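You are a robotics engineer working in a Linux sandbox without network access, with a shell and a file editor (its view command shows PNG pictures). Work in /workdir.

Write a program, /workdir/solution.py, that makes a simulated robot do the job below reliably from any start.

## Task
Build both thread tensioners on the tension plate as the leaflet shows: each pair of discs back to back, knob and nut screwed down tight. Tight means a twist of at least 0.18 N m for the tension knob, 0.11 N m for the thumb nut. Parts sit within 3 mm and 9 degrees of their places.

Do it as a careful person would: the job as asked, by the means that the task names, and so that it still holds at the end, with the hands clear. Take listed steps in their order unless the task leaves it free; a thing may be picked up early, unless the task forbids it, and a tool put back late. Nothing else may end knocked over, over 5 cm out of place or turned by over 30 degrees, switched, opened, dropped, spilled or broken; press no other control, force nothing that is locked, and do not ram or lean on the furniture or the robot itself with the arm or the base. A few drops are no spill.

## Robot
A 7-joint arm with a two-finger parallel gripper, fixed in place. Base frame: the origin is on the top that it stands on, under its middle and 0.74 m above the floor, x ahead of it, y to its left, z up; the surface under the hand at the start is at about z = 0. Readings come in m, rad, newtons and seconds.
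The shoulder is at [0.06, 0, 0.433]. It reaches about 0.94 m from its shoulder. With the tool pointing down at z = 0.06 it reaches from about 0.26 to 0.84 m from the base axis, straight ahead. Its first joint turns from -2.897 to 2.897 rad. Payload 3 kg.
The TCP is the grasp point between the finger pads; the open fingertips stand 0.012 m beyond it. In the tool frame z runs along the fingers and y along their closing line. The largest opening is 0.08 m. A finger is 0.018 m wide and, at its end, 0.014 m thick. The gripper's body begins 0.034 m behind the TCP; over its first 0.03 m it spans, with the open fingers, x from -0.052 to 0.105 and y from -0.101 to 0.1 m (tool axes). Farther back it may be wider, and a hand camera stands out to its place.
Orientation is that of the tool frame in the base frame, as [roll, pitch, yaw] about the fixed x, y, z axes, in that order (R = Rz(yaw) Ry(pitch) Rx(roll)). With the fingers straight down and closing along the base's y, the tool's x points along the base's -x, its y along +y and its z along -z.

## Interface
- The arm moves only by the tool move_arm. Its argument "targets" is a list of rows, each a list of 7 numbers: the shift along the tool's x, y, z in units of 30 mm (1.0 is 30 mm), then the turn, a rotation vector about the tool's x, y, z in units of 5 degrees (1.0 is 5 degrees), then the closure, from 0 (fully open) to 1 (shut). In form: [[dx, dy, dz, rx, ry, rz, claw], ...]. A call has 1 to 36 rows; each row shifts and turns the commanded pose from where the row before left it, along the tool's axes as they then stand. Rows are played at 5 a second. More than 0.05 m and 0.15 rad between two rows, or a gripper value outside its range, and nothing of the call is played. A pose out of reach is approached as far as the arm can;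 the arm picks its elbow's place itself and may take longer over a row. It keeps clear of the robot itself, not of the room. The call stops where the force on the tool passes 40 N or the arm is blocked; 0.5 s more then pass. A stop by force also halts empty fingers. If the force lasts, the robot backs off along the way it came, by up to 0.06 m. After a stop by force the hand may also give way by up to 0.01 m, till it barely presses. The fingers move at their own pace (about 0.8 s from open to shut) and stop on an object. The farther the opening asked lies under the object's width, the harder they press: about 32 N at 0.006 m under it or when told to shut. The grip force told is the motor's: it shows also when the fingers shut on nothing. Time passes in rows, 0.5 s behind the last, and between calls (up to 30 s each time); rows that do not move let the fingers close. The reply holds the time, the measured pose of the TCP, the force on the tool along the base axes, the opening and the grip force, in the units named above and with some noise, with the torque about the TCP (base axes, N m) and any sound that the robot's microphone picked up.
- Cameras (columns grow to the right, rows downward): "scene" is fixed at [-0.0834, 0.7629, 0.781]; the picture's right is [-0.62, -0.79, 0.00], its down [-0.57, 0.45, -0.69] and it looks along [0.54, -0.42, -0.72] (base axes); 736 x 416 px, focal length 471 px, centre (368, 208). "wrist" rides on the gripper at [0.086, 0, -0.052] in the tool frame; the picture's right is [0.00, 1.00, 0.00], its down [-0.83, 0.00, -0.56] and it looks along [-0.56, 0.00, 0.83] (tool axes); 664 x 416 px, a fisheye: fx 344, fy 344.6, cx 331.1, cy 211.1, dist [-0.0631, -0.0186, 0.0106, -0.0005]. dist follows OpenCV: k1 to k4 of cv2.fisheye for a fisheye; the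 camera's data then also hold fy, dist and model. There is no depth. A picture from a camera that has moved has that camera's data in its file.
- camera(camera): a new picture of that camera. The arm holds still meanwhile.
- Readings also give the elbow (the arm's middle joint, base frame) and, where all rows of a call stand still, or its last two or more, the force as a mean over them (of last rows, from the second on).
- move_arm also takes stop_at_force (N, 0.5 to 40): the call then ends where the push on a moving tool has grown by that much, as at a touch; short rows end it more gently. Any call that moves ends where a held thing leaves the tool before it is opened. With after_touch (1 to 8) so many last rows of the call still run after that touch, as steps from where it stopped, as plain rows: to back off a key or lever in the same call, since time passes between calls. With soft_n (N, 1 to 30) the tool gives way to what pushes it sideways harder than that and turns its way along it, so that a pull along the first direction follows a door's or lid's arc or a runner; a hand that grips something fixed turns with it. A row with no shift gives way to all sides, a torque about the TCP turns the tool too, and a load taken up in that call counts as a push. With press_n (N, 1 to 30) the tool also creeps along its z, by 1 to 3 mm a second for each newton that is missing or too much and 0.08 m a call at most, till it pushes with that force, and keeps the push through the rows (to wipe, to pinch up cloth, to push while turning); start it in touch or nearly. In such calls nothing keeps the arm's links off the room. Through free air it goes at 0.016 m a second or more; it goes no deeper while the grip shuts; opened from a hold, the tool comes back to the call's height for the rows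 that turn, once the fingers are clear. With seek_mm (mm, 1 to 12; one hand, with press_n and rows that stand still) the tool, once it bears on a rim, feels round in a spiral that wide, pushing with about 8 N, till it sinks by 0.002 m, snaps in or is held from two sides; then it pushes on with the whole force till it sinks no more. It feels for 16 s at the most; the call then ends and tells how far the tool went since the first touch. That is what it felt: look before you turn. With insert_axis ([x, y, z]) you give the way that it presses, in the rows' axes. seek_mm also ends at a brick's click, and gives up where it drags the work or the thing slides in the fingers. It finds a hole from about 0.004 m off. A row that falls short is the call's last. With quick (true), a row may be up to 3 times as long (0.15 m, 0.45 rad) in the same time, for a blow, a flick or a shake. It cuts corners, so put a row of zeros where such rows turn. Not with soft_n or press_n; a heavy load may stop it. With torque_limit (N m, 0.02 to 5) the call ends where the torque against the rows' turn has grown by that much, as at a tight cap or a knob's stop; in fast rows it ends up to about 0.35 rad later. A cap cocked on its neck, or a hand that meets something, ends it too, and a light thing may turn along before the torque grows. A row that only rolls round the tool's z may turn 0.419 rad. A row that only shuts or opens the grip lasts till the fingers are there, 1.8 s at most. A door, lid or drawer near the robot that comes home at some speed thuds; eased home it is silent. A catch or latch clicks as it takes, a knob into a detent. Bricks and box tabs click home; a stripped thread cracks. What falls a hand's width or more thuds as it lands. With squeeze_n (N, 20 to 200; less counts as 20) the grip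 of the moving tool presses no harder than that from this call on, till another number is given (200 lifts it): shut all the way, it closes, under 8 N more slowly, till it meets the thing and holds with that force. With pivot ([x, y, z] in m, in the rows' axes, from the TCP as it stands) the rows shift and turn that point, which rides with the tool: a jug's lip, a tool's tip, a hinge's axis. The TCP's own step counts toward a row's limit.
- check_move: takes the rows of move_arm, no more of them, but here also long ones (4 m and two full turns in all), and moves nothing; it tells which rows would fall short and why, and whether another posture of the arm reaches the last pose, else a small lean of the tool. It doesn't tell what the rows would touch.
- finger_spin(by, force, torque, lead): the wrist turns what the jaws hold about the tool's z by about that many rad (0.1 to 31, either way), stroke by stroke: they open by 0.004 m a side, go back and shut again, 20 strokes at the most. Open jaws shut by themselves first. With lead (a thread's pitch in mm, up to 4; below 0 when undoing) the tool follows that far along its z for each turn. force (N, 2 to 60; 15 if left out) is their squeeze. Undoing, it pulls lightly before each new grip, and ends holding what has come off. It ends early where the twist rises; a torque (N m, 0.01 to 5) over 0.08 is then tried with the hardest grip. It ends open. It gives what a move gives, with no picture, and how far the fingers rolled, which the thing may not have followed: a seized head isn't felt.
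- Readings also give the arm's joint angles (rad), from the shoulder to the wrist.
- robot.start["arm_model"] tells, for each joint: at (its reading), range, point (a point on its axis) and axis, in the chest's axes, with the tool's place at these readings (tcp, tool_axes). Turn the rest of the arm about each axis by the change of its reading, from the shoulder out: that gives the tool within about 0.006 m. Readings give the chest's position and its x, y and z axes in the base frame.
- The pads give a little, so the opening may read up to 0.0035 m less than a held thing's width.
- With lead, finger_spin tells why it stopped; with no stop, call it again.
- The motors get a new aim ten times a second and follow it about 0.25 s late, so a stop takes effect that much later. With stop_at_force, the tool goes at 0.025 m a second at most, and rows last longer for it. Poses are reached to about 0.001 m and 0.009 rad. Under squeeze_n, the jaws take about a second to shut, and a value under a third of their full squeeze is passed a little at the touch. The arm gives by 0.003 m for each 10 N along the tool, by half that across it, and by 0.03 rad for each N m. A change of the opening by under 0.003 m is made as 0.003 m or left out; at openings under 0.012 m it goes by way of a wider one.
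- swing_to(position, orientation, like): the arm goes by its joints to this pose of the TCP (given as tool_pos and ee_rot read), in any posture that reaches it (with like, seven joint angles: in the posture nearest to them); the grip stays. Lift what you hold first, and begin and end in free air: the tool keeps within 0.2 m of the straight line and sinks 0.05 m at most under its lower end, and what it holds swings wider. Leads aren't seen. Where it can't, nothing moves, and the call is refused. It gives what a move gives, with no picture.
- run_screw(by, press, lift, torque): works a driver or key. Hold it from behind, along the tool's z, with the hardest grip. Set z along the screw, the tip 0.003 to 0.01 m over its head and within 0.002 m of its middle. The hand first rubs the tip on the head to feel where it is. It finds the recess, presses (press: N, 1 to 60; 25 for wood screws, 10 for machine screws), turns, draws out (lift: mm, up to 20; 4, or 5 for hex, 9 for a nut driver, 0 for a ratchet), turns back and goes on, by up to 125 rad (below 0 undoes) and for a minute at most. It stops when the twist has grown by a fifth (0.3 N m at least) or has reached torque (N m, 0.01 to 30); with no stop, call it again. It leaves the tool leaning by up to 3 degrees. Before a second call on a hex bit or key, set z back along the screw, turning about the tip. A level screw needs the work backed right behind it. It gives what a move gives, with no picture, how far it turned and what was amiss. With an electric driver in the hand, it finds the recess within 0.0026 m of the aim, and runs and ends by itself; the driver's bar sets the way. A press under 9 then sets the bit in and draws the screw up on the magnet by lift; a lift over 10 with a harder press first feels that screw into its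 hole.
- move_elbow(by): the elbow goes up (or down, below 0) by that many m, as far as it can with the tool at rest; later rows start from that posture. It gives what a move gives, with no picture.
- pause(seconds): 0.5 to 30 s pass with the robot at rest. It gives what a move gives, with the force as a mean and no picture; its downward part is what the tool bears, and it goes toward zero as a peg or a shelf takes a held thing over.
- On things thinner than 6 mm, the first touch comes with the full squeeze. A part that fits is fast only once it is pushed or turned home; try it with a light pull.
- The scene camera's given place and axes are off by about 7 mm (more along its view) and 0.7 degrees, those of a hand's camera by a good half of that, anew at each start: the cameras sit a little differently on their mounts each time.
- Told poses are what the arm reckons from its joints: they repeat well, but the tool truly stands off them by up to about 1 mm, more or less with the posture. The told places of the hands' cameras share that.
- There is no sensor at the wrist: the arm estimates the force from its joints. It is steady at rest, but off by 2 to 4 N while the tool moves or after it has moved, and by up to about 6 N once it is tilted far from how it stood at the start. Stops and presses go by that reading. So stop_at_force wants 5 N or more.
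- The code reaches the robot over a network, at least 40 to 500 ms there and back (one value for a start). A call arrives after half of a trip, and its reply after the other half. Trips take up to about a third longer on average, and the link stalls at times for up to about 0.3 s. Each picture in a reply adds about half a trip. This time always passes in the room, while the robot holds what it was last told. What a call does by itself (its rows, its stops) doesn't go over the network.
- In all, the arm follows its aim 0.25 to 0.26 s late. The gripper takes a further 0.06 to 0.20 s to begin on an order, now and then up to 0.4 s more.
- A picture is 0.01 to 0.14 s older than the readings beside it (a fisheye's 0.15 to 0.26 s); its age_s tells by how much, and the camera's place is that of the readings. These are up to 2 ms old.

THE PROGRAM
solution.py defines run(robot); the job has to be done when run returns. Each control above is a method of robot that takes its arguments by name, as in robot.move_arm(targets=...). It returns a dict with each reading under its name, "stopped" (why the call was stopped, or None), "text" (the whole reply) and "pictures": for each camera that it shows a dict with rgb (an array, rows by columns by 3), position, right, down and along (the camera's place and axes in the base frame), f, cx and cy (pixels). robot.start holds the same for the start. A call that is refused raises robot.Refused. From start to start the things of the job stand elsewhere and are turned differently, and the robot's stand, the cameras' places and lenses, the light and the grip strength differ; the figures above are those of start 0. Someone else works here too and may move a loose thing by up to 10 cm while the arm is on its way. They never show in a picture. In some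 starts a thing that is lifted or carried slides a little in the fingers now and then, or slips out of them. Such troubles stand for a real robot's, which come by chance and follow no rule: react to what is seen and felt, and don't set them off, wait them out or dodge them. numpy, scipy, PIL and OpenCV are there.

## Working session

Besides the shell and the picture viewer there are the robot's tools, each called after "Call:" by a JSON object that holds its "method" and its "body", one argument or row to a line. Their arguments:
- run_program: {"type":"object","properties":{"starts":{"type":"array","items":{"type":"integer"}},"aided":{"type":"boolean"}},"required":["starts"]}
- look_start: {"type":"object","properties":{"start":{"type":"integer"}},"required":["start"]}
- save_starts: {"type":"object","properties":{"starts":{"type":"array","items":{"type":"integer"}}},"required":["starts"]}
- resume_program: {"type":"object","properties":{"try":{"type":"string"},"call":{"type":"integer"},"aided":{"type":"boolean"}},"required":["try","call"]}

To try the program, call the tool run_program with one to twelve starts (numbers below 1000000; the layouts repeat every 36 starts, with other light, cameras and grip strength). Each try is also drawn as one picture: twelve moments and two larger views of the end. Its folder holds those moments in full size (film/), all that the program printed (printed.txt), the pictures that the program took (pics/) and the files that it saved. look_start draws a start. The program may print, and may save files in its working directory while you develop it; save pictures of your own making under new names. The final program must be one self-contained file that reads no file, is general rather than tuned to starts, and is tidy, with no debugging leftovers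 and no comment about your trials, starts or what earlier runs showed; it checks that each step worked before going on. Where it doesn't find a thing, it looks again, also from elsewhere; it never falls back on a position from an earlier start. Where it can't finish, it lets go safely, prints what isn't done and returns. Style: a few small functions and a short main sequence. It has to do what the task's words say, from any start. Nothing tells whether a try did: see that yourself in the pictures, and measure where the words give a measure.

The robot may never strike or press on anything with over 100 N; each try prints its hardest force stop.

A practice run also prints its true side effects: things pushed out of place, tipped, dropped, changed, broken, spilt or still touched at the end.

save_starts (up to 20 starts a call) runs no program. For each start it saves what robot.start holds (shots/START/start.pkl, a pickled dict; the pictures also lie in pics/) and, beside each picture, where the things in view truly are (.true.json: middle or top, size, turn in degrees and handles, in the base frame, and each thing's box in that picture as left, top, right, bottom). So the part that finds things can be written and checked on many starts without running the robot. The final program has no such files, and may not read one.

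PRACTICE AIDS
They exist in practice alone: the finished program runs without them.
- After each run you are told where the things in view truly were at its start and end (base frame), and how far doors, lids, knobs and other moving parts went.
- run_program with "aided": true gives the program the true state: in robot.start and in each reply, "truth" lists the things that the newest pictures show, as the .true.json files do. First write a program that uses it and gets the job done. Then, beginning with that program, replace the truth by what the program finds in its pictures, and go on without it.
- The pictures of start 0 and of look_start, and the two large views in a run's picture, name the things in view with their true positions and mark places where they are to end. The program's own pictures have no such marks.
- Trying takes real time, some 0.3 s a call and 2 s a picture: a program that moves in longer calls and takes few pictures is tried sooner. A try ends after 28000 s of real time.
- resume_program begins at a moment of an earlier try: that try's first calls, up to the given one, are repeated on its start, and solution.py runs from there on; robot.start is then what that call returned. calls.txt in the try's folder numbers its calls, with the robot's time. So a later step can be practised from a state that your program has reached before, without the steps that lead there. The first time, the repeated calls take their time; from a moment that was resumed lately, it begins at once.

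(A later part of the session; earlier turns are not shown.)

```bash
cd /workdir && ls -la . src dev && cat build.sh && cat src/a_geom.py src/b_view.py
```

```text
.:
total 84
drwxr-xr-x 10 agent agent  4096 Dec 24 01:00 .
drwxr-xr-x 22 root  root   4096 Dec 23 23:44 ..
drwxr-xr-x  2 agent agent  4096 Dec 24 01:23 __pycache__
-rwxr-xr-x  1 agent agent   158 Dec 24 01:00 build.sh
drwxr-xr-x  2 agent agent  4096 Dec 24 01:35 dev
drwxr-xr-x  2 agent agent  4096 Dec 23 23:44 pics
drwxr-xr-x 35 agent agent  4096 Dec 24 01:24 runs
drwxr-xr-x 38 agent agent  4096 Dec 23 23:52 shots
-rw-r--r--  1 agent agent 35738 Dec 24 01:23 solution.py
drwxr-xr-x  2 agent agent  4096 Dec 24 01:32 src
drwxr-xr-x  3 agent agent  4096 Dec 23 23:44 start0
drwxr-xr-x  2 agent agent  4096 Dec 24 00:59 v

dev:
total 128
drwxr-xr-x  2 agent agent 4096 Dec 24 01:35 .
drwxr-xr-x 10 agent agent 4096 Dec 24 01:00 ..
-rw-r--r--  1 agent agent 2113 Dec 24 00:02 ba.py
-rw-r--r--  1 agent agent 1850 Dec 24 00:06 ba2.py
-rw-r--r--  1 agent agent 2464 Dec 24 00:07 base.py
-rw-r--r--  1 agent agent 3880 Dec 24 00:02 cam.py
-rw-r--r--  1 agent agent 1170 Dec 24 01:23 collect.py
-rw-r--r--  1 agent agent 2121 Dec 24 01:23 hook.py
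-rw-r--r--  1 agent agent 3773 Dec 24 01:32 lib.py
-rw-r--r--  1 agent agent  691 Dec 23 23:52 mont.py
-rw-r--r--  1 agent agent  831 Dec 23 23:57 mount.py
-rw-r--r--  1 agent agent 1508 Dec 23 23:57 mount2.py
-rw-r--r--  1 agent agent  691 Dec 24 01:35 recal.py
-rw-r--r--  1 agent agent  444 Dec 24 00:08 show.py
-rw-r--r--  1 agent agent  962 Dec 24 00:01 t1.py
-rw-r--r--  1 agent agent 1116 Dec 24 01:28 t10.py
-rw-r--r--  1 agent agent  435 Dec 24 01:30 t11.py
-rw-r--r--  1 agent agent 1177 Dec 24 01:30 t12.py
-rw-r--r--  1 agent agent  382 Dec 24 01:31 t13.py
-rw-r--r--  1 agent agent  971 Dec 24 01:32 t14.py
-rw-r--r--  1 agent agent  380 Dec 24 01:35 t15.py
-rw-r--r--  1 agent agent 1062 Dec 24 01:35 t16.py
-rw-r--r--  1 agent agent 1170 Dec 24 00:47 t2.py
-rw-r--r--  1 agent agent  699 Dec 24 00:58 t3.py
-rw-r--r--  1 agent agent  498 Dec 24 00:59 t4.py
-rw-r--r--  1 agent agent  399 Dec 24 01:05 t5.py
-rw-r--r--  1 agent agent  818 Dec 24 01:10 t6.py
-rw-r--r--  1 agent agent 1206 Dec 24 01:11 t7.py
-rw-r--r--  1 agent agent  556 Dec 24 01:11 t8.py
-rw-r--r--  1 agent agent  523 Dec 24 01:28 t9.py
-rw-r--r--  1 agent agent  441 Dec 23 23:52 tr.py
-rw-r--r--  1 agent agent  912 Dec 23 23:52 tr2.py

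src:
total 60
drwxr-xr-x  2 agent agent  4096 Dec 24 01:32 .
drwxr-xr-x 10 agent agent  4096 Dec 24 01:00 ..
-rw-r--r--  1 agent agent  5032 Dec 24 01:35 a_geom.py
-rw-r--r--  1 agent agent  6861 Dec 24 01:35 b_view.py
-rw-r--r--  1 agent agent  5055 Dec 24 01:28 c_find.py
-rw-r--r--  1 agent agent  6367 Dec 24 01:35 d_parts.py
-rw-r--r--  1 agent agent 13821 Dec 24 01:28 e_arm.py
-rw-r--r--  1 agent agent  3945 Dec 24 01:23 f_setup.py
#!/bin/bash
# usage: build.sh [extra dev files...]
cd /workdir; cat src/[a-z]_*.py "$@" > solution.py; python3 -m py_compile solution.py && wc -l solution.py
"""Builds the two thread tensioners on the tension plate in the leaflet's order."""
from collections import namedtuple
from contextlib import suppress
from functools import partial
from itertools import product

import cv2
import numpy as np
from scipy import ndimage
from scipy.linalg import null_space
from scipy.optimize import least_squares, minimize
from scipy.sparse.csgraph import shortest_path
from scipy.spatial.transform import Rotation

# ---------------------------------------------------------------- the kit and the robot (m, rad)

SHEET_Z, SHEET_HALF, PLINTH_HALF = 0.028, np.array([0.0847, 0.0378]), np.array([0.096, 0.046])
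BOARD_Z, BOARD_HALF = 0.008, np.array([0.100, 0.065])
LEAFLET_HALF, LEAFLET_TOP, LEAFLET_LEAN = 0.21, 0.265, 0.136

Post = namedtuple("Post", "name along radius top boss_radius")
MAIN = Post("MAIN", 0.035, 0.0039, 0.0912, 0.0102)
PRE = Post("PRE", -0.045, 0.0029, 0.0742, 0.0072)
BOSS_Z, CHAMFER = 0.040, 0.0011
PEG_SEAT, PEG_TOP, PEG_ROWS = 0.018, 0.024, ([-0.07, 0, 0.07], [-0.035, 0.035])
WOOD_HUE = np.array([0.2, -0.06])

# Lengths along a part's axis count from the middle of its band. The mouths are the ends of its bore.
# A hue is log(red / blue) and log(red * blue / green ** 2); wall tells how well the band's side shows.
Kind = namedtuple("Kind", "name radius band bottom top bore mouths hue wall ribs hub taper either_way pegged",
                  defaults=(1, None, 0, 0, False, False))
STEEL, BRASS, PALE = (0, 0), (1.14, -0.66), (0.05, -0.02)
FELT = Kind("felt washer", 0.0102, 0.005, -0.0025, 0.0025, 0.0047, (-0.0025, 0.0025), (0.85, 0.95), 0.8,
            either_way=True, pegged=True)
LARGE_DOME = Kind("lower large disc", 0.018, 0.003, -0.0015, 0.0045, 0.0047, (0.0025, 0.0045), STEEL, 0.15, pegged=True)
LARGE_DISH = Kind("upper large disc", 0.018, 0.003, -0.0045, 0.0015, 0.0047, (-0.0045, -0.0025), STEEL, 0.15, pegged=True)
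SMALL_DOME = LARGE_DOME._replace(name="lower small disc", radius=0.013, bore=0.0037, hue=BRASS)
SMALL_DISH = LARGE_DISH._replace(name="upper small disc", radius=0.013, bore=0.0037, hue=BRASS)
COLLAR = Kind("pressure collar", 0.0102, 0.010, -0.005, 0.005, 0.0047, (-0.005, 0.005), (-0.05, 0.03), 0.6,
              either_way=True, pegged=True)
LARGE_SPRING = Kind("large spring", 0.007, 0.015, -0.0075, 0.0075, 0.0053, (-0.0075, 0.0075), STEEL,
                    ribs="around", either_way=True)
SMALL_SPRING = Kind("small spring", 0.0055, 0.024, -0.012, 0.012, 0.004, (-0.012, 0.012), STEEL,
                    ribs="around", either_way=True)
RING = Kind("scale ring", 0.0168, 0.009, -0.0045, 0.0075, 0.0047, (-0.0045, 0.0075), PALE, 0.6, "along")
KNOB = Kind("tension knob", 0.015, 0.014, -0.015, 0.007, 0.0045, (), (-0.06, -0.16), 0.9, "along", 0.009, 0.0012)
NUT = Kind("thumb nut", 0.012, 0.011, -0.0125, 0.0055, 0.0035, (), PALE, 0.4, "along", 0.006)
KINDS = [FELT, LARGE_DOME, LARGE_DISH, COLLAR, LARGE_SPRING, RING, KNOB, SMALL_DOME, SMALL_DISH, SMALL_SPRING, NUT]

UP = np.array([0.0, 0.0, 1.0])
SHOULDER = np.array([0.06, 0.0, 0.433])
UPPER_ARM, FOREARM, HAND = np.array([[0.0825, 0, 0.316], [-0.0825, 0, 0.384], [-0.088, 0, 0.207]])
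JOINTS_LOW = np.array([-2.8, -1.68, -2.8, 0.7, -2.8, -0.53, -3.58])
JOINTS_HIGH = np.array([2.8, 1.68, 2.8, 2.98, 2.8, 3.05, 2.01])
WRIST_SWINGS = np.array([0, *np.outer([0.15, 0.35, 0.6, 0.9, 1.3, 1.8, 2.3], [1, -1]).flat])
FOREARM_BALLS = np.array([[0, 0, 0, 0.065], [0, 0.075, 0, 0.07], [0, 0.085, -0.07, 0.055],
                          [0, 0.065, -0.14, 0.055], [0, 0.015, -0.22, 0.075], [0.08, 0, -0.38, 0.12]])
FINGERS_DOWN = np.diag([-1.0, 1.0, -1.0])
CAMERA_PLACE = np.array([0.0864, 0.0, -0.0519])
CAMERA_AXES = np.array([[0, 1, 0], [-0.8267, 0, -0.5626], [-0.5626, 0, 0.8267]]).T
OPEN = 0.08
PAD_HALF, PAD_THICK, PAD_START, PAD_END = 0.0085, 0.0093, -0.0057, 0.0096


class Trouble(Exception):
    """A step did not work."""


# ---------------------------------------------------------------- geometry
# A pose is [x, y, z, heading, pitch, roll]. The hand camera looks along the heading, and a
# positive pitch raises it. A footing is [x, y, yaw] on the table.

def unit(v):
    return v / (np.linalg.norm(v, axis=-1, keepdims=True) + 1e-12)


def axes_of(pose):
    return Rotation.from_euler("ZYX", np.asarray(pose)[..., 3:]).as_matrix() @ FINGERS_DOWN


def pose_from(place, axes):
    return np.r_[place, Rotation.from_matrix(axes @ FINGERS_DOWN).as_euler("ZYX")]


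def shifted(pose, shift):
    return pose + np.r_[shift, 0, 0, 0]


def to_world(footing, points):
    return Rotation.from_euler("z", footing[2]).apply(points) + [footing[0], footing[1], 0]


def to_local(footing, points):
    return (points - [footing[0], footing[1], 0]) @ Rotation.from_euler("z", footing[2]).as_matrix()


def box_distance(points, low, high):
    out = np.maximum(low - points, points - high)
    return np.linalg.norm(np.maximum(out, 0), axis=-1) + np.minimum(out.max(-1), 0)


def lattice(*ranges):
    return np.stack(np.meshgrid(*ranges, indexing="ij"), -1).reshape(-1, len(ranges))


# ---------------------------------------------------------------- pictures

class View:
    """A picture with its camera. A hand picture also has the tool's pose and opening."""

    def __init__(self, picture, pose=None, width=OPEN, mount=np.zeros(6)):
        self.lens, self.pose, self.width, self.edges = picture, pose, width, None
        rgb = cv2.GaussianBlur(picture["rgb"].astype(np.float32), (0, 0), 0.7)
        r, g, b = np.moveaxis(np.log(rgb + 12), -1, 0)
        self.tint = np.dstack([(r + g + b) / 3, r - b, r - 2 * g + b])
        self.rgb = rgb * (128 / max(np.median(rgb[40:280, 130:530]), 20))
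        if pose is None:
            self.place = np.asarray(picture["position"])
            self.axes = np.c_[picture["right"], picture["down"], picture["along"]]
        else:
            self.tool = axes_of(pose)
            self.remount(mount)

    def remount(self, mount):
        """Puts the hand camera off its nominal place by a shift and a small turn."""
        self.place = self.pose[:3] + self.tool @ (CAMERA_PLACE + mount[:3])
        self.axes = self.tool @ CAMERA_AXES @ Rotation.from_rotvec(mount[3:]).as_matrix()
        return self

    def pixels(self, points):
        c, lens = (points - self.place) @ self.axes, self.lens
        off = np.hypot(c[..., 0], c[..., 1]) + 1e-12
        angle = np.minimum(np.arctan2(off, c[..., 2]), 1.5)
        if "dist" in lens:
            bend = angle * np.polyval([*lens["dist"][::-1], 1], angle ** 2) / off
        else:
            bend = np.tan(angle) / off
        focal = [lens["f"], lens.get("fy", lens["f"])]
        return c[..., :2] * bend[..., None] * focal + [lens["cx"], lens["cy"]]

    def shows(self, points):
        """Whether points lie in the picture and are not behind the hand."""
        uv = self.pixels(points)
        inside = ((uv > 4) & (uv < np.array(self.rgb.shape[1::-1]) - 5)).all(-1)
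        if self.pose is None:
            return inside
        inside &= np.linalg.norm(uv - [self.lens["cx"], self.lens["cy"]], axis=-1) < 0.95 * self.lens["f"]
        eye = (self.place - self.pose[:3]) @ self.tool
        rays = (points - self.place) @ self.tool + 1e-9
        half = self.width / 2
        boxes = [([-0.03, -0.105, -0.1], [0.03, 0.105, -0.030])]
        for s in (-1, 1):
            boxes.append(([-0.0095, s * (half - 0.001), -0.011], [0.0095, s * (half + 0.016), 0.0105]))
            boxes.append(([-0.012, s * (half + 0.004), -0.04], [0.012, s * (half + 0.029), -0.005]))
        for a, b in boxes:
            near, far = (a - eye) / rays, (b - eye) / rays
            enter, leave = np.minimum(near, far).max(-1), np.maximum(near, far).min(-1)
            inside &= (enter > leave) | (enter > 1) | (leave < 0)
        return inside


def sample(image, uv):
    """The image's values at pixel places of any shape."""
    flat = uv.reshape(-1, 2).astype(np.float32)
    block = np.pad(flat, ((0, -len(flat) % 1024), (0, 0))).reshape(-1, 1024, 2)
    values = cv2.remap(image, block, None, cv2.INTER_LINEAR, borderMode=cv2.BORDER_REPLICATE)
    return values.reshape(-1, *image.shape[2:])[:len(flat)].reshape(uv.shape[:-1] + image.shape[2:])


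# An outline is an array of rows [point, direction] along the edges that a thing shows.

def line(a, b, count):
    a, b = np.asarray(a, float), np.asarray(b, float)
    steps = np.linspace(0, 1, count + 2)[1:-1, None]
    return np.c_[a + steps * (b - a), np.tile(unit(b - a), (count, 1))]


def arc(centre, u, v, angles):
    cos, sin = np.cos(angles)[:, None], np.sin(angles)[:, None]
    return np.c_[centre + cos * u + sin * v, unit(cos * v - sin * u)]


def cylinder(eye, foot, head, radius, count=12, taper=0):
    """The two flanks, the front of the far rim, and the back and the front of the near rim."""
    far, near = radius, radius - taper
    if (eye - (foot + head) / 2) @ (head - foot) < 0:
        foot, head, far, near = head, foot, near, far
    axis = unit(head - foot)
    out = eye - head - (eye - head) @ axis * axis
    u = unit(out)
    v = np.cross(axis, u)
    span = np.arccos(min(radius / np.linalg.norm(out), 0.99))
    front = np.linspace(-span, span, count + 2)[1:-1]
    back = np.linspace(span, 2 * np.pi - span, count + 2)[1:-1]
    rows = int(np.clip(count * np.linalg.norm(head - foot) / radius / 3, 1, count))
    flanks = [line(foot + far * side, head + near * side, rows)
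              for side in (np.cos(span) * u + s * np.sin(span) * v for s in (-1, 1))]
    return [np.vstack(flanks), arc(foot, far * u, far * v, front),
            arc(head, near * u, near * v, back), arc(head, near * u, near * v, front)]


def drawn(view, outline):
    """An outline's pixels and its normals in the picture."""
    uv = view.pixels(outline[:, :3])
    along = unit(view.pixels(outline[:, :3] + 1e-4 * outline[:, 3:]) - uv)
    return uv, along[:, ::-1] * [-1, 1]


def nearest_edges(view, outline, reach):
    """The strongest edge within reach pixels of each outline point: place, normal and weight."""
    uv, normal = drawn(view, outline)
    steps = np.arange(-reach - 1, reach + 1.01, 0.5)
    across = uv[:, None] + normal[:, None] * steps[:, None]
    along = normal[:, None, ::-1] * [-1, 1]
    profile = np.mean([sample(view.rgb, across + k * along) for k in (-1.5, 0, 1.5)], 0)
    slope = np.linalg.norm(profile[:, 2:] - profile[:, :-2], axis=2)
    i, j = np.arange(len(uv)), slope[:, 1:-1].argmax(1) + 1
    before, peak, after = slope[i, j - 1], slope[i, j], slope[i, j + 1]
    offset = steps[j + 1] + 0.25 * np.clip((after - before) / (2 * peak - before - after + 1e-6), -1, 1)
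    weight = np.minimum(peak / 10, 1) * (peak >= np.maximum(before, after))
    return uv + normal * offset[:, None], normal, weight


def fit_edges(views, model, guess, spread, reaches):
    """Fits the numbers behind model(view, numbers) -> (outline, weights) to the pictures' edges.

    The guess counts as a measurement with the given spread. Also gives the share of edges met.
    """
    numbers = guess = np.array(guess, float)

    def misses(x):
        gaps = [((view.pixels(outline[:, :3]) - uv) * normal).sum(1) * weight
                for view, (uv, normal, weight) in zip(views, edges) for outline in [model(view, x)[0]]]
        return np.concatenate([*gaps, (x - guess) / spread])

    for reach in reaches:
        edges, wanted = [], 1e-6
        for view in views:
            outline, weight = model(view, numbers)
            uv, normal, strength = nearest_edges(view, outline, reach)
            edges.append((uv, normal, strength * weight))
            wanted += np.sum(weight)
        fit = least_squares(misses, numbers, loss="cauchy", f_scale=reach / 3, x_scale=spread, max_nfev=8)
        numbers = fit.x
    weights = np.concatenate([e[2] for e in edges])
    return numbers, weights @ (abs(fit.fun[:len(weights)]) < 1.2 * weights) / wanted
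```

```bash
cd /workdir && cat src/c_find.py src/d_parts.py
```

```text
# ---------------------------------------------------------------- finding the fixed things

def floor_grid(footing, half, step, z):
    ticks = np.arange(-half, half + step / 2, step)
    return to_world(footing, lattice(ticks, ticks, [z])).reshape(len(ticks), len(ticks), 3)


def from_above(view, grid):
    """A picture's tints on a level grid; the last layer tells where it shows the grid."""
    seen = view.shows(grid)[..., None].astype(np.float32)
    return np.dstack([sample(view.tint, view.pixels(grid)) * seen, seen])


def patch_means(layers, step, patches):
    """For every place on a grid, the mean tints of rectangles [x, y, half x, half y] around it."""
    means = []
    for x, y, half_x, half_y in np.array(patches) / step:
        sums = cv2.blur(layers, (2 * int(half_y) + 1, 2 * int(half_x) + 1))
        sums = cv2.warpAffine(sums, np.array([[1, 0, -y], [0, 1, -x]]), sums.shape[:2])
        means.append(sums[..., :3] / np.where(sums[..., 3:] > 0.3, sums[..., 3:], np.nan))
    return np.array(means)


def border(half, inset, width):
    x, y = half - inset
    return [[x, 0, width, y], [-x, 0, width, y], [0, y, x, width], [0, -y, x, width]]


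def plate_likeness(layers, step):
    """A pale sheet in a wooden frame, with two dark bosses."""
    spots = [[post.along, y, 0.006, 0.006] for y in (0, 0.025, -0.025) for post in (MAIN, PRE)]
    m = patch_means(layers, step, border(SHEET_HALF, -0.005, 0.004) + border(SHEET_HALF, 0.008, 0.006) + spots)
    frame = np.clip((m[:4, ..., 1] - m[4:8, ..., 1]) / 0.4, -1, 1)
    bosses = np.clip((np.minimum(m[10:12, ..., 0], m[12:14, ..., 0]) - m[8:10, ..., 0]) / 0.5, -1, 1)
    return np.nan_to_num(np.r_[frame, bosses]).mean(0)


def board_likeness(layers, step):
    """A rectangle that is redder than the table around it."""
    m = patch_means(layers, step, border(BOARD_HALF, 0.006, 0.006) + border(BOARD_HALF, -0.006, 0.006))
    return np.nan_to_num(np.tanh((m[:4, ..., 1:] - m[4:, ..., 1:]).sum(-1) / 0.5)).mean(0)


def best_footings(likeness, layers, grid, yaws, count):
    """The best matches on an unturned grid as (score, footing), well apart from each other."""
    size, step = grid.shape[:2], grid[1, 0, 0] - grid[0, 0, 0]
    scores = []
    for yaw in yaws:
        turn = cv2.getRotationMatrix2D([(size[0] - 1) / 2] * 2, -np.degrees(yaw), 1)
        score = likeness(cv2.warpAffine(layers, turn, size), step)
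        scores.append(cv2.warpAffine(score, turn, size, flags=cv2.WARP_INVERSE_MAP))
    scores, found = np.array(scores), []
    for _ in range(count):
        k, i, j = np.unravel_index(scores.argmax(), scores.shape)
        found.append((scores[k, i, j], np.r_[grid[i, j, :2], yaws[k]]))
        scores[:, np.linalg.norm(grid - grid[i, j], axis=-1) < 0.14] = -1
    return found


def plate_guesses(view, centre, half, step):
    grid = floor_grid([*centre[:2], 0], half, step, SHEET_Z)
    return best_footings(plate_likeness, from_above(view, grid), grid, np.radians(np.arange(0, 180, 5)), 3)


def leaflet_likeness(views, footings, gap):
    """A leaning, pale sheet: how well its four sides stand out, for many footings at once."""
    across, up = np.linspace(-0.9, 0.9, 12) * LEAFLET_HALF, np.linspace(0.05, 0.95, 12) * LEAFLET_TOP
    sides = np.array([[lattice(across, [g]), lattice(across, [LEAFLET_TOP - g]),
                       lattice([g - LEAFLET_HALF], up), lattice([LEAFLET_HALF - g], up)] for g in (gap, -gap)])
    x, z = sides[..., 0], sides[..., 1]
    y = z * LEAFLET_LEAN / LEAFLET_TOP
    at_x, at_y, yaw = np.atleast_2d(footings).T[..., None, None, None]
    points = np.stack(np.broadcast_arrays(at_x + np.cos(yaw) * x - np.sin(yaw) * y,
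                                          at_y + np.sin(yaw) * x + np.cos(yaw) * y, z), -1)
    score = 0
    for view in views:
        paleness = cv2.medianBlur(view.tint[..., 0] - 2 * view.tint[..., 1], 5)
        values, seen = sample(paleness, view.pixels(points)), view.shows(points).all(1)
        usual = np.median(values[:, 0], axis=(1, 2), keepdims=True)
        step = np.tanh((values[:, 0] - values[:, 1]) / 0.2) - 0.5 * np.tanh(abs(values[:, 0] - usual) / 0.4)
        score = score + (step * seen).mean((1, 2)) / len(views)
    return score


def refit_leaflet(views, footing):
    for gap in (0.016, 0.011, 0.007, 0.004):
        near = footing + gap * lattice(*[np.linspace(-1.2, 1.2, 5)] * 3) * [1, 1, 4]
        footing = near[leaflet_likeness(views, near, gap).argmax()]
    return footing


def find_leaflet(views, plate):
    """The footing of the leaflet's lower edge, on either long side of the plate."""
    nearby = lattice(np.arange(-0.24, 0.25, 0.02), np.arange(0.06, 0.38, 0.016), np.radians(np.arange(-24, 25, 6)))
    footings = np.vstack([np.c_[to_world(plate + [0, 0, turn], nearby)[:, :2], nearby[:, 2] + plate[2] + turn]
                          for turn in (0, np.pi)])
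    fits = [refit_leaflet(views, f) for f in footings[np.argsort(-leaflet_likeness(views, footings, 0.02))[:4]]]
    return fits[leaflet_likeness(views, fits, 0.007).argmax()]


# ---------------------------------------------------------------- finding the parts
# A part's centre is the middle of the band that the fingers take; its axis points up once mounted.

Part = namedtuple("Part", "kind centre axis score")


def axis_of(tilt, heading):
    return np.stack([np.sin(tilt) * np.cos(heading), np.sin(tilt) * np.sin(heading), np.cos(tilt)], -1)


def reach_down(kind, axis):
    """How far a part with this axis reaches below its centre."""
    rims = [(kind.band / 2, kind.radius), (-kind.band / 2, kind.radius),
            (kind.top, kind.bore), (kind.bottom, kind.hub or kind.bore)]
    return max(radius * np.hypot(*axis[:2]) - along * axis[2] for along, radius in rims)


def cues(view, kind, white):
    """Layers that tell how hue changes towards the kind's, how edges run and how alike the colour is."""
    def slopes(image):
        return np.stack([cv2.Sobel(image, -1, dx, 1 - dx) / 8 for dx in (1, 0)], -1)

    if view.edges is None:
        x, y = np.moveaxis(slopes(cv2.GaussianBlur(view.tint, (0, 0), 0.8) * np.float32([1, 0.8, 0.5])), -1, 0)
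        tensor = cv2.GaussianBlur(np.stack([x * x - y * y, 2 * x * y, x * x + y * y], -1).sum(2), (0, 0), 1.0)
        view.edges = tensor[..., :2] / (tensor[..., 2:] + 0.025 * np.sqrt(tensor[..., 2:]) + 1e-9)
    off = np.linalg.norm(cv2.GaussianBlur(view.tint[..., 1:], (0, 0), 1.0) - np.float32(white + kind.hue), axis=-1)
    off /= np.float32(np.linalg.norm(WOOD_HUE - kind.hue))
    rise = slopes(off)
    rise /= np.hypot(np.linalg.norm(rise, axis=-1, keepdims=True), 0.1)
    return np.dstack([rise, view.edges, 1 - 2 * np.clip(off - 0.2, 0, 0.8)])


def pattern(view, kind, centre, axis):
    """Pixel offsets from the part's centre, and the weights that the cues have there."""
    rims = cylinder(view.place, centre - axis * kind.band / 2, centre + axis * kind.band / 2, kind.radius, 16, kind.taper)
    facing = unit(view.place - centre) @ axis
    u = unit(np.cross(np.cross(axis, view.place - centre), axis))
    v = np.cross(axis, u)
    wall, around, front = kind.wall, np.linspace(0, 6, 12), np.linspace(-1, 1, 7)
    pieces = [(rims[0], wall, wall), (rims[1], wall, wall), (rims[2], 1, 1), (rims[3], 1 - wall, 1 - wall / 2)]
    if kind.hub and facing < 0.6:
        hub = cylinder(view.place, centre + axis * kind.bottom, centre - axis * kind.band / 2, kind.hub, 6)
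        pieces += [(hub[0], 0.5, 1), (hub[1 if facing > 0 else 2], 0.5, 1)]
    elif not kind.hub and abs(facing) > 0.4:
        mouth = centre + axis * kind.mouths[int(facing > 0)]
        pieces.append((arc(mouth, kind.bore * u, kind.bore * v, around), 0, 1))
    if kind.ribs:
        ribs = np.vstack([arc(centre + axis * kind.band * k, kind.radius * u, kind.radius * v, front)
                          for k in (-0.2, 0.2)])
        ribs[:, 3:] = axis if kind.ribs == "along" else ribs[:, 3:]
        pieces.append((ribs, 0, 1 - facing ** 2))
    uv, normal = drawn(view, np.vstack([piece[0] for piece in pieces]))
    border, edge = np.vstack([np.tile(piece[1:], (len(piece[0]), 1)) for piece in pieces]).T
    offsets = uv - view.pixels(centre)
    x, y = normal.T * np.sign((normal * offsets).sum(1))
    border, edge, none = border / border.sum(), edge / edge.sum(), 0 * x
    weights = np.c_[0.3 * border * x, 0.3 * border * y, 0.5 * edge * (x * x - y * y), edge * x * y, none]
    inner = np.c_[none, none, none, none, 0.2 * border][border > 0]
    return np.vstack([offsets, 0.7 * offsets[border > 0]]), np.vstack([weights, inner]).astype(np.float32)


class Matcher:
    """Tells where in some pictures a part of one kind fits best."""

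    def __init__(self, kind, views, white):
        self.kind, self.views = kind, views
        self.layers = [cues(view, kind, white) for view in views]

    def scores(self, centres, axis):
        """How well the part fits at each of some centres that lie close together."""
        total = 0
        for view, layers in zip(self.views, self.layers):
            offsets, weights = pattern(view, self.kind, centres.mean(0), axis)
            total += sample(layers, view.pixels(centres)[:, None] + offsets).reshape(len(centres), -1) @ weights.ravel()
        return total / len(self.views)

    def rests(self, floors):
        """The ways the part may have come to rest: axis, heights of the centre and how unusual it is."""
        kind = self.kind
        for sign in (1,) if kind.either_way else (1, -1):
            heights = list(floors + reach_down(kind, sign * UP))
            if kind.pegged and BOARD_Z in floors:
                heights.append(PEG_SEAT - sign * kind.mouths[int(sign < 0)])
            yield sign * UP, heights, 0.01 * (sign < 0)
        flat = kind.band < 0.6 * kind.radius
        for tilt, step in ((0.3, 45), (0.6, 30)) if flat else ((0.45, 45), (np.pi / 2, 15)):
            for axis in axis_of(*lattice([tilt], np.radians(np.arange(0, 360, step))).T):
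                lifts = floors[0] + np.arange(0, 0.011, 0.002) if tilt < 1 else floors
                yield axis, lifts + reach_down(kind, axis), 0.03

    def refine(self, centre, axis, loose):
        """The best fit nearby. Loose tells how freely x, y, z and the axis may change (m, rad)."""
        def placed(x):
            return centre + x[:3] * 0.001, unit(axis + x[3:] * 0.08 @ sides)

        def cost(x):
            place, direction = placed(x)
            strain = x * [0.001, 0.001, 0.001, 0.08, 0.08] / np.r_[loose, loose[3]]
            return 0.01 * strain @ strain - self.scores(place[None], direction)[0]

        sides = null_space(axis[None]).T
        options = {"initial_simplex": np.vstack([np.zeros(5), np.eye(5)]), "xatol": 0.04, "fatol": 1e-3}
        best = minimize(cost, np.zeros(5), method="Nelder-Mead", options=options)
        return Part(self.kind, *placed(best.x), -best.fun)

    def rough(self, spot, floors, within, step):
        """The best fit for each way of resting near the spot, the best first."""
        ticks, found = np.arange(-within, within + step / 2, step), []
        for axis, heights, unusual in self.rests(floors):
            centres = lattice(spot[0] + ticks, spot[1] + ticks, heights)
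            scores = self.scores(centres, axis) - unusual
            found.append(Part(self.kind, centres[scores.argmax()], axis, scores.max()))
        return sorted(found, key=lambda part: -part.score)
```

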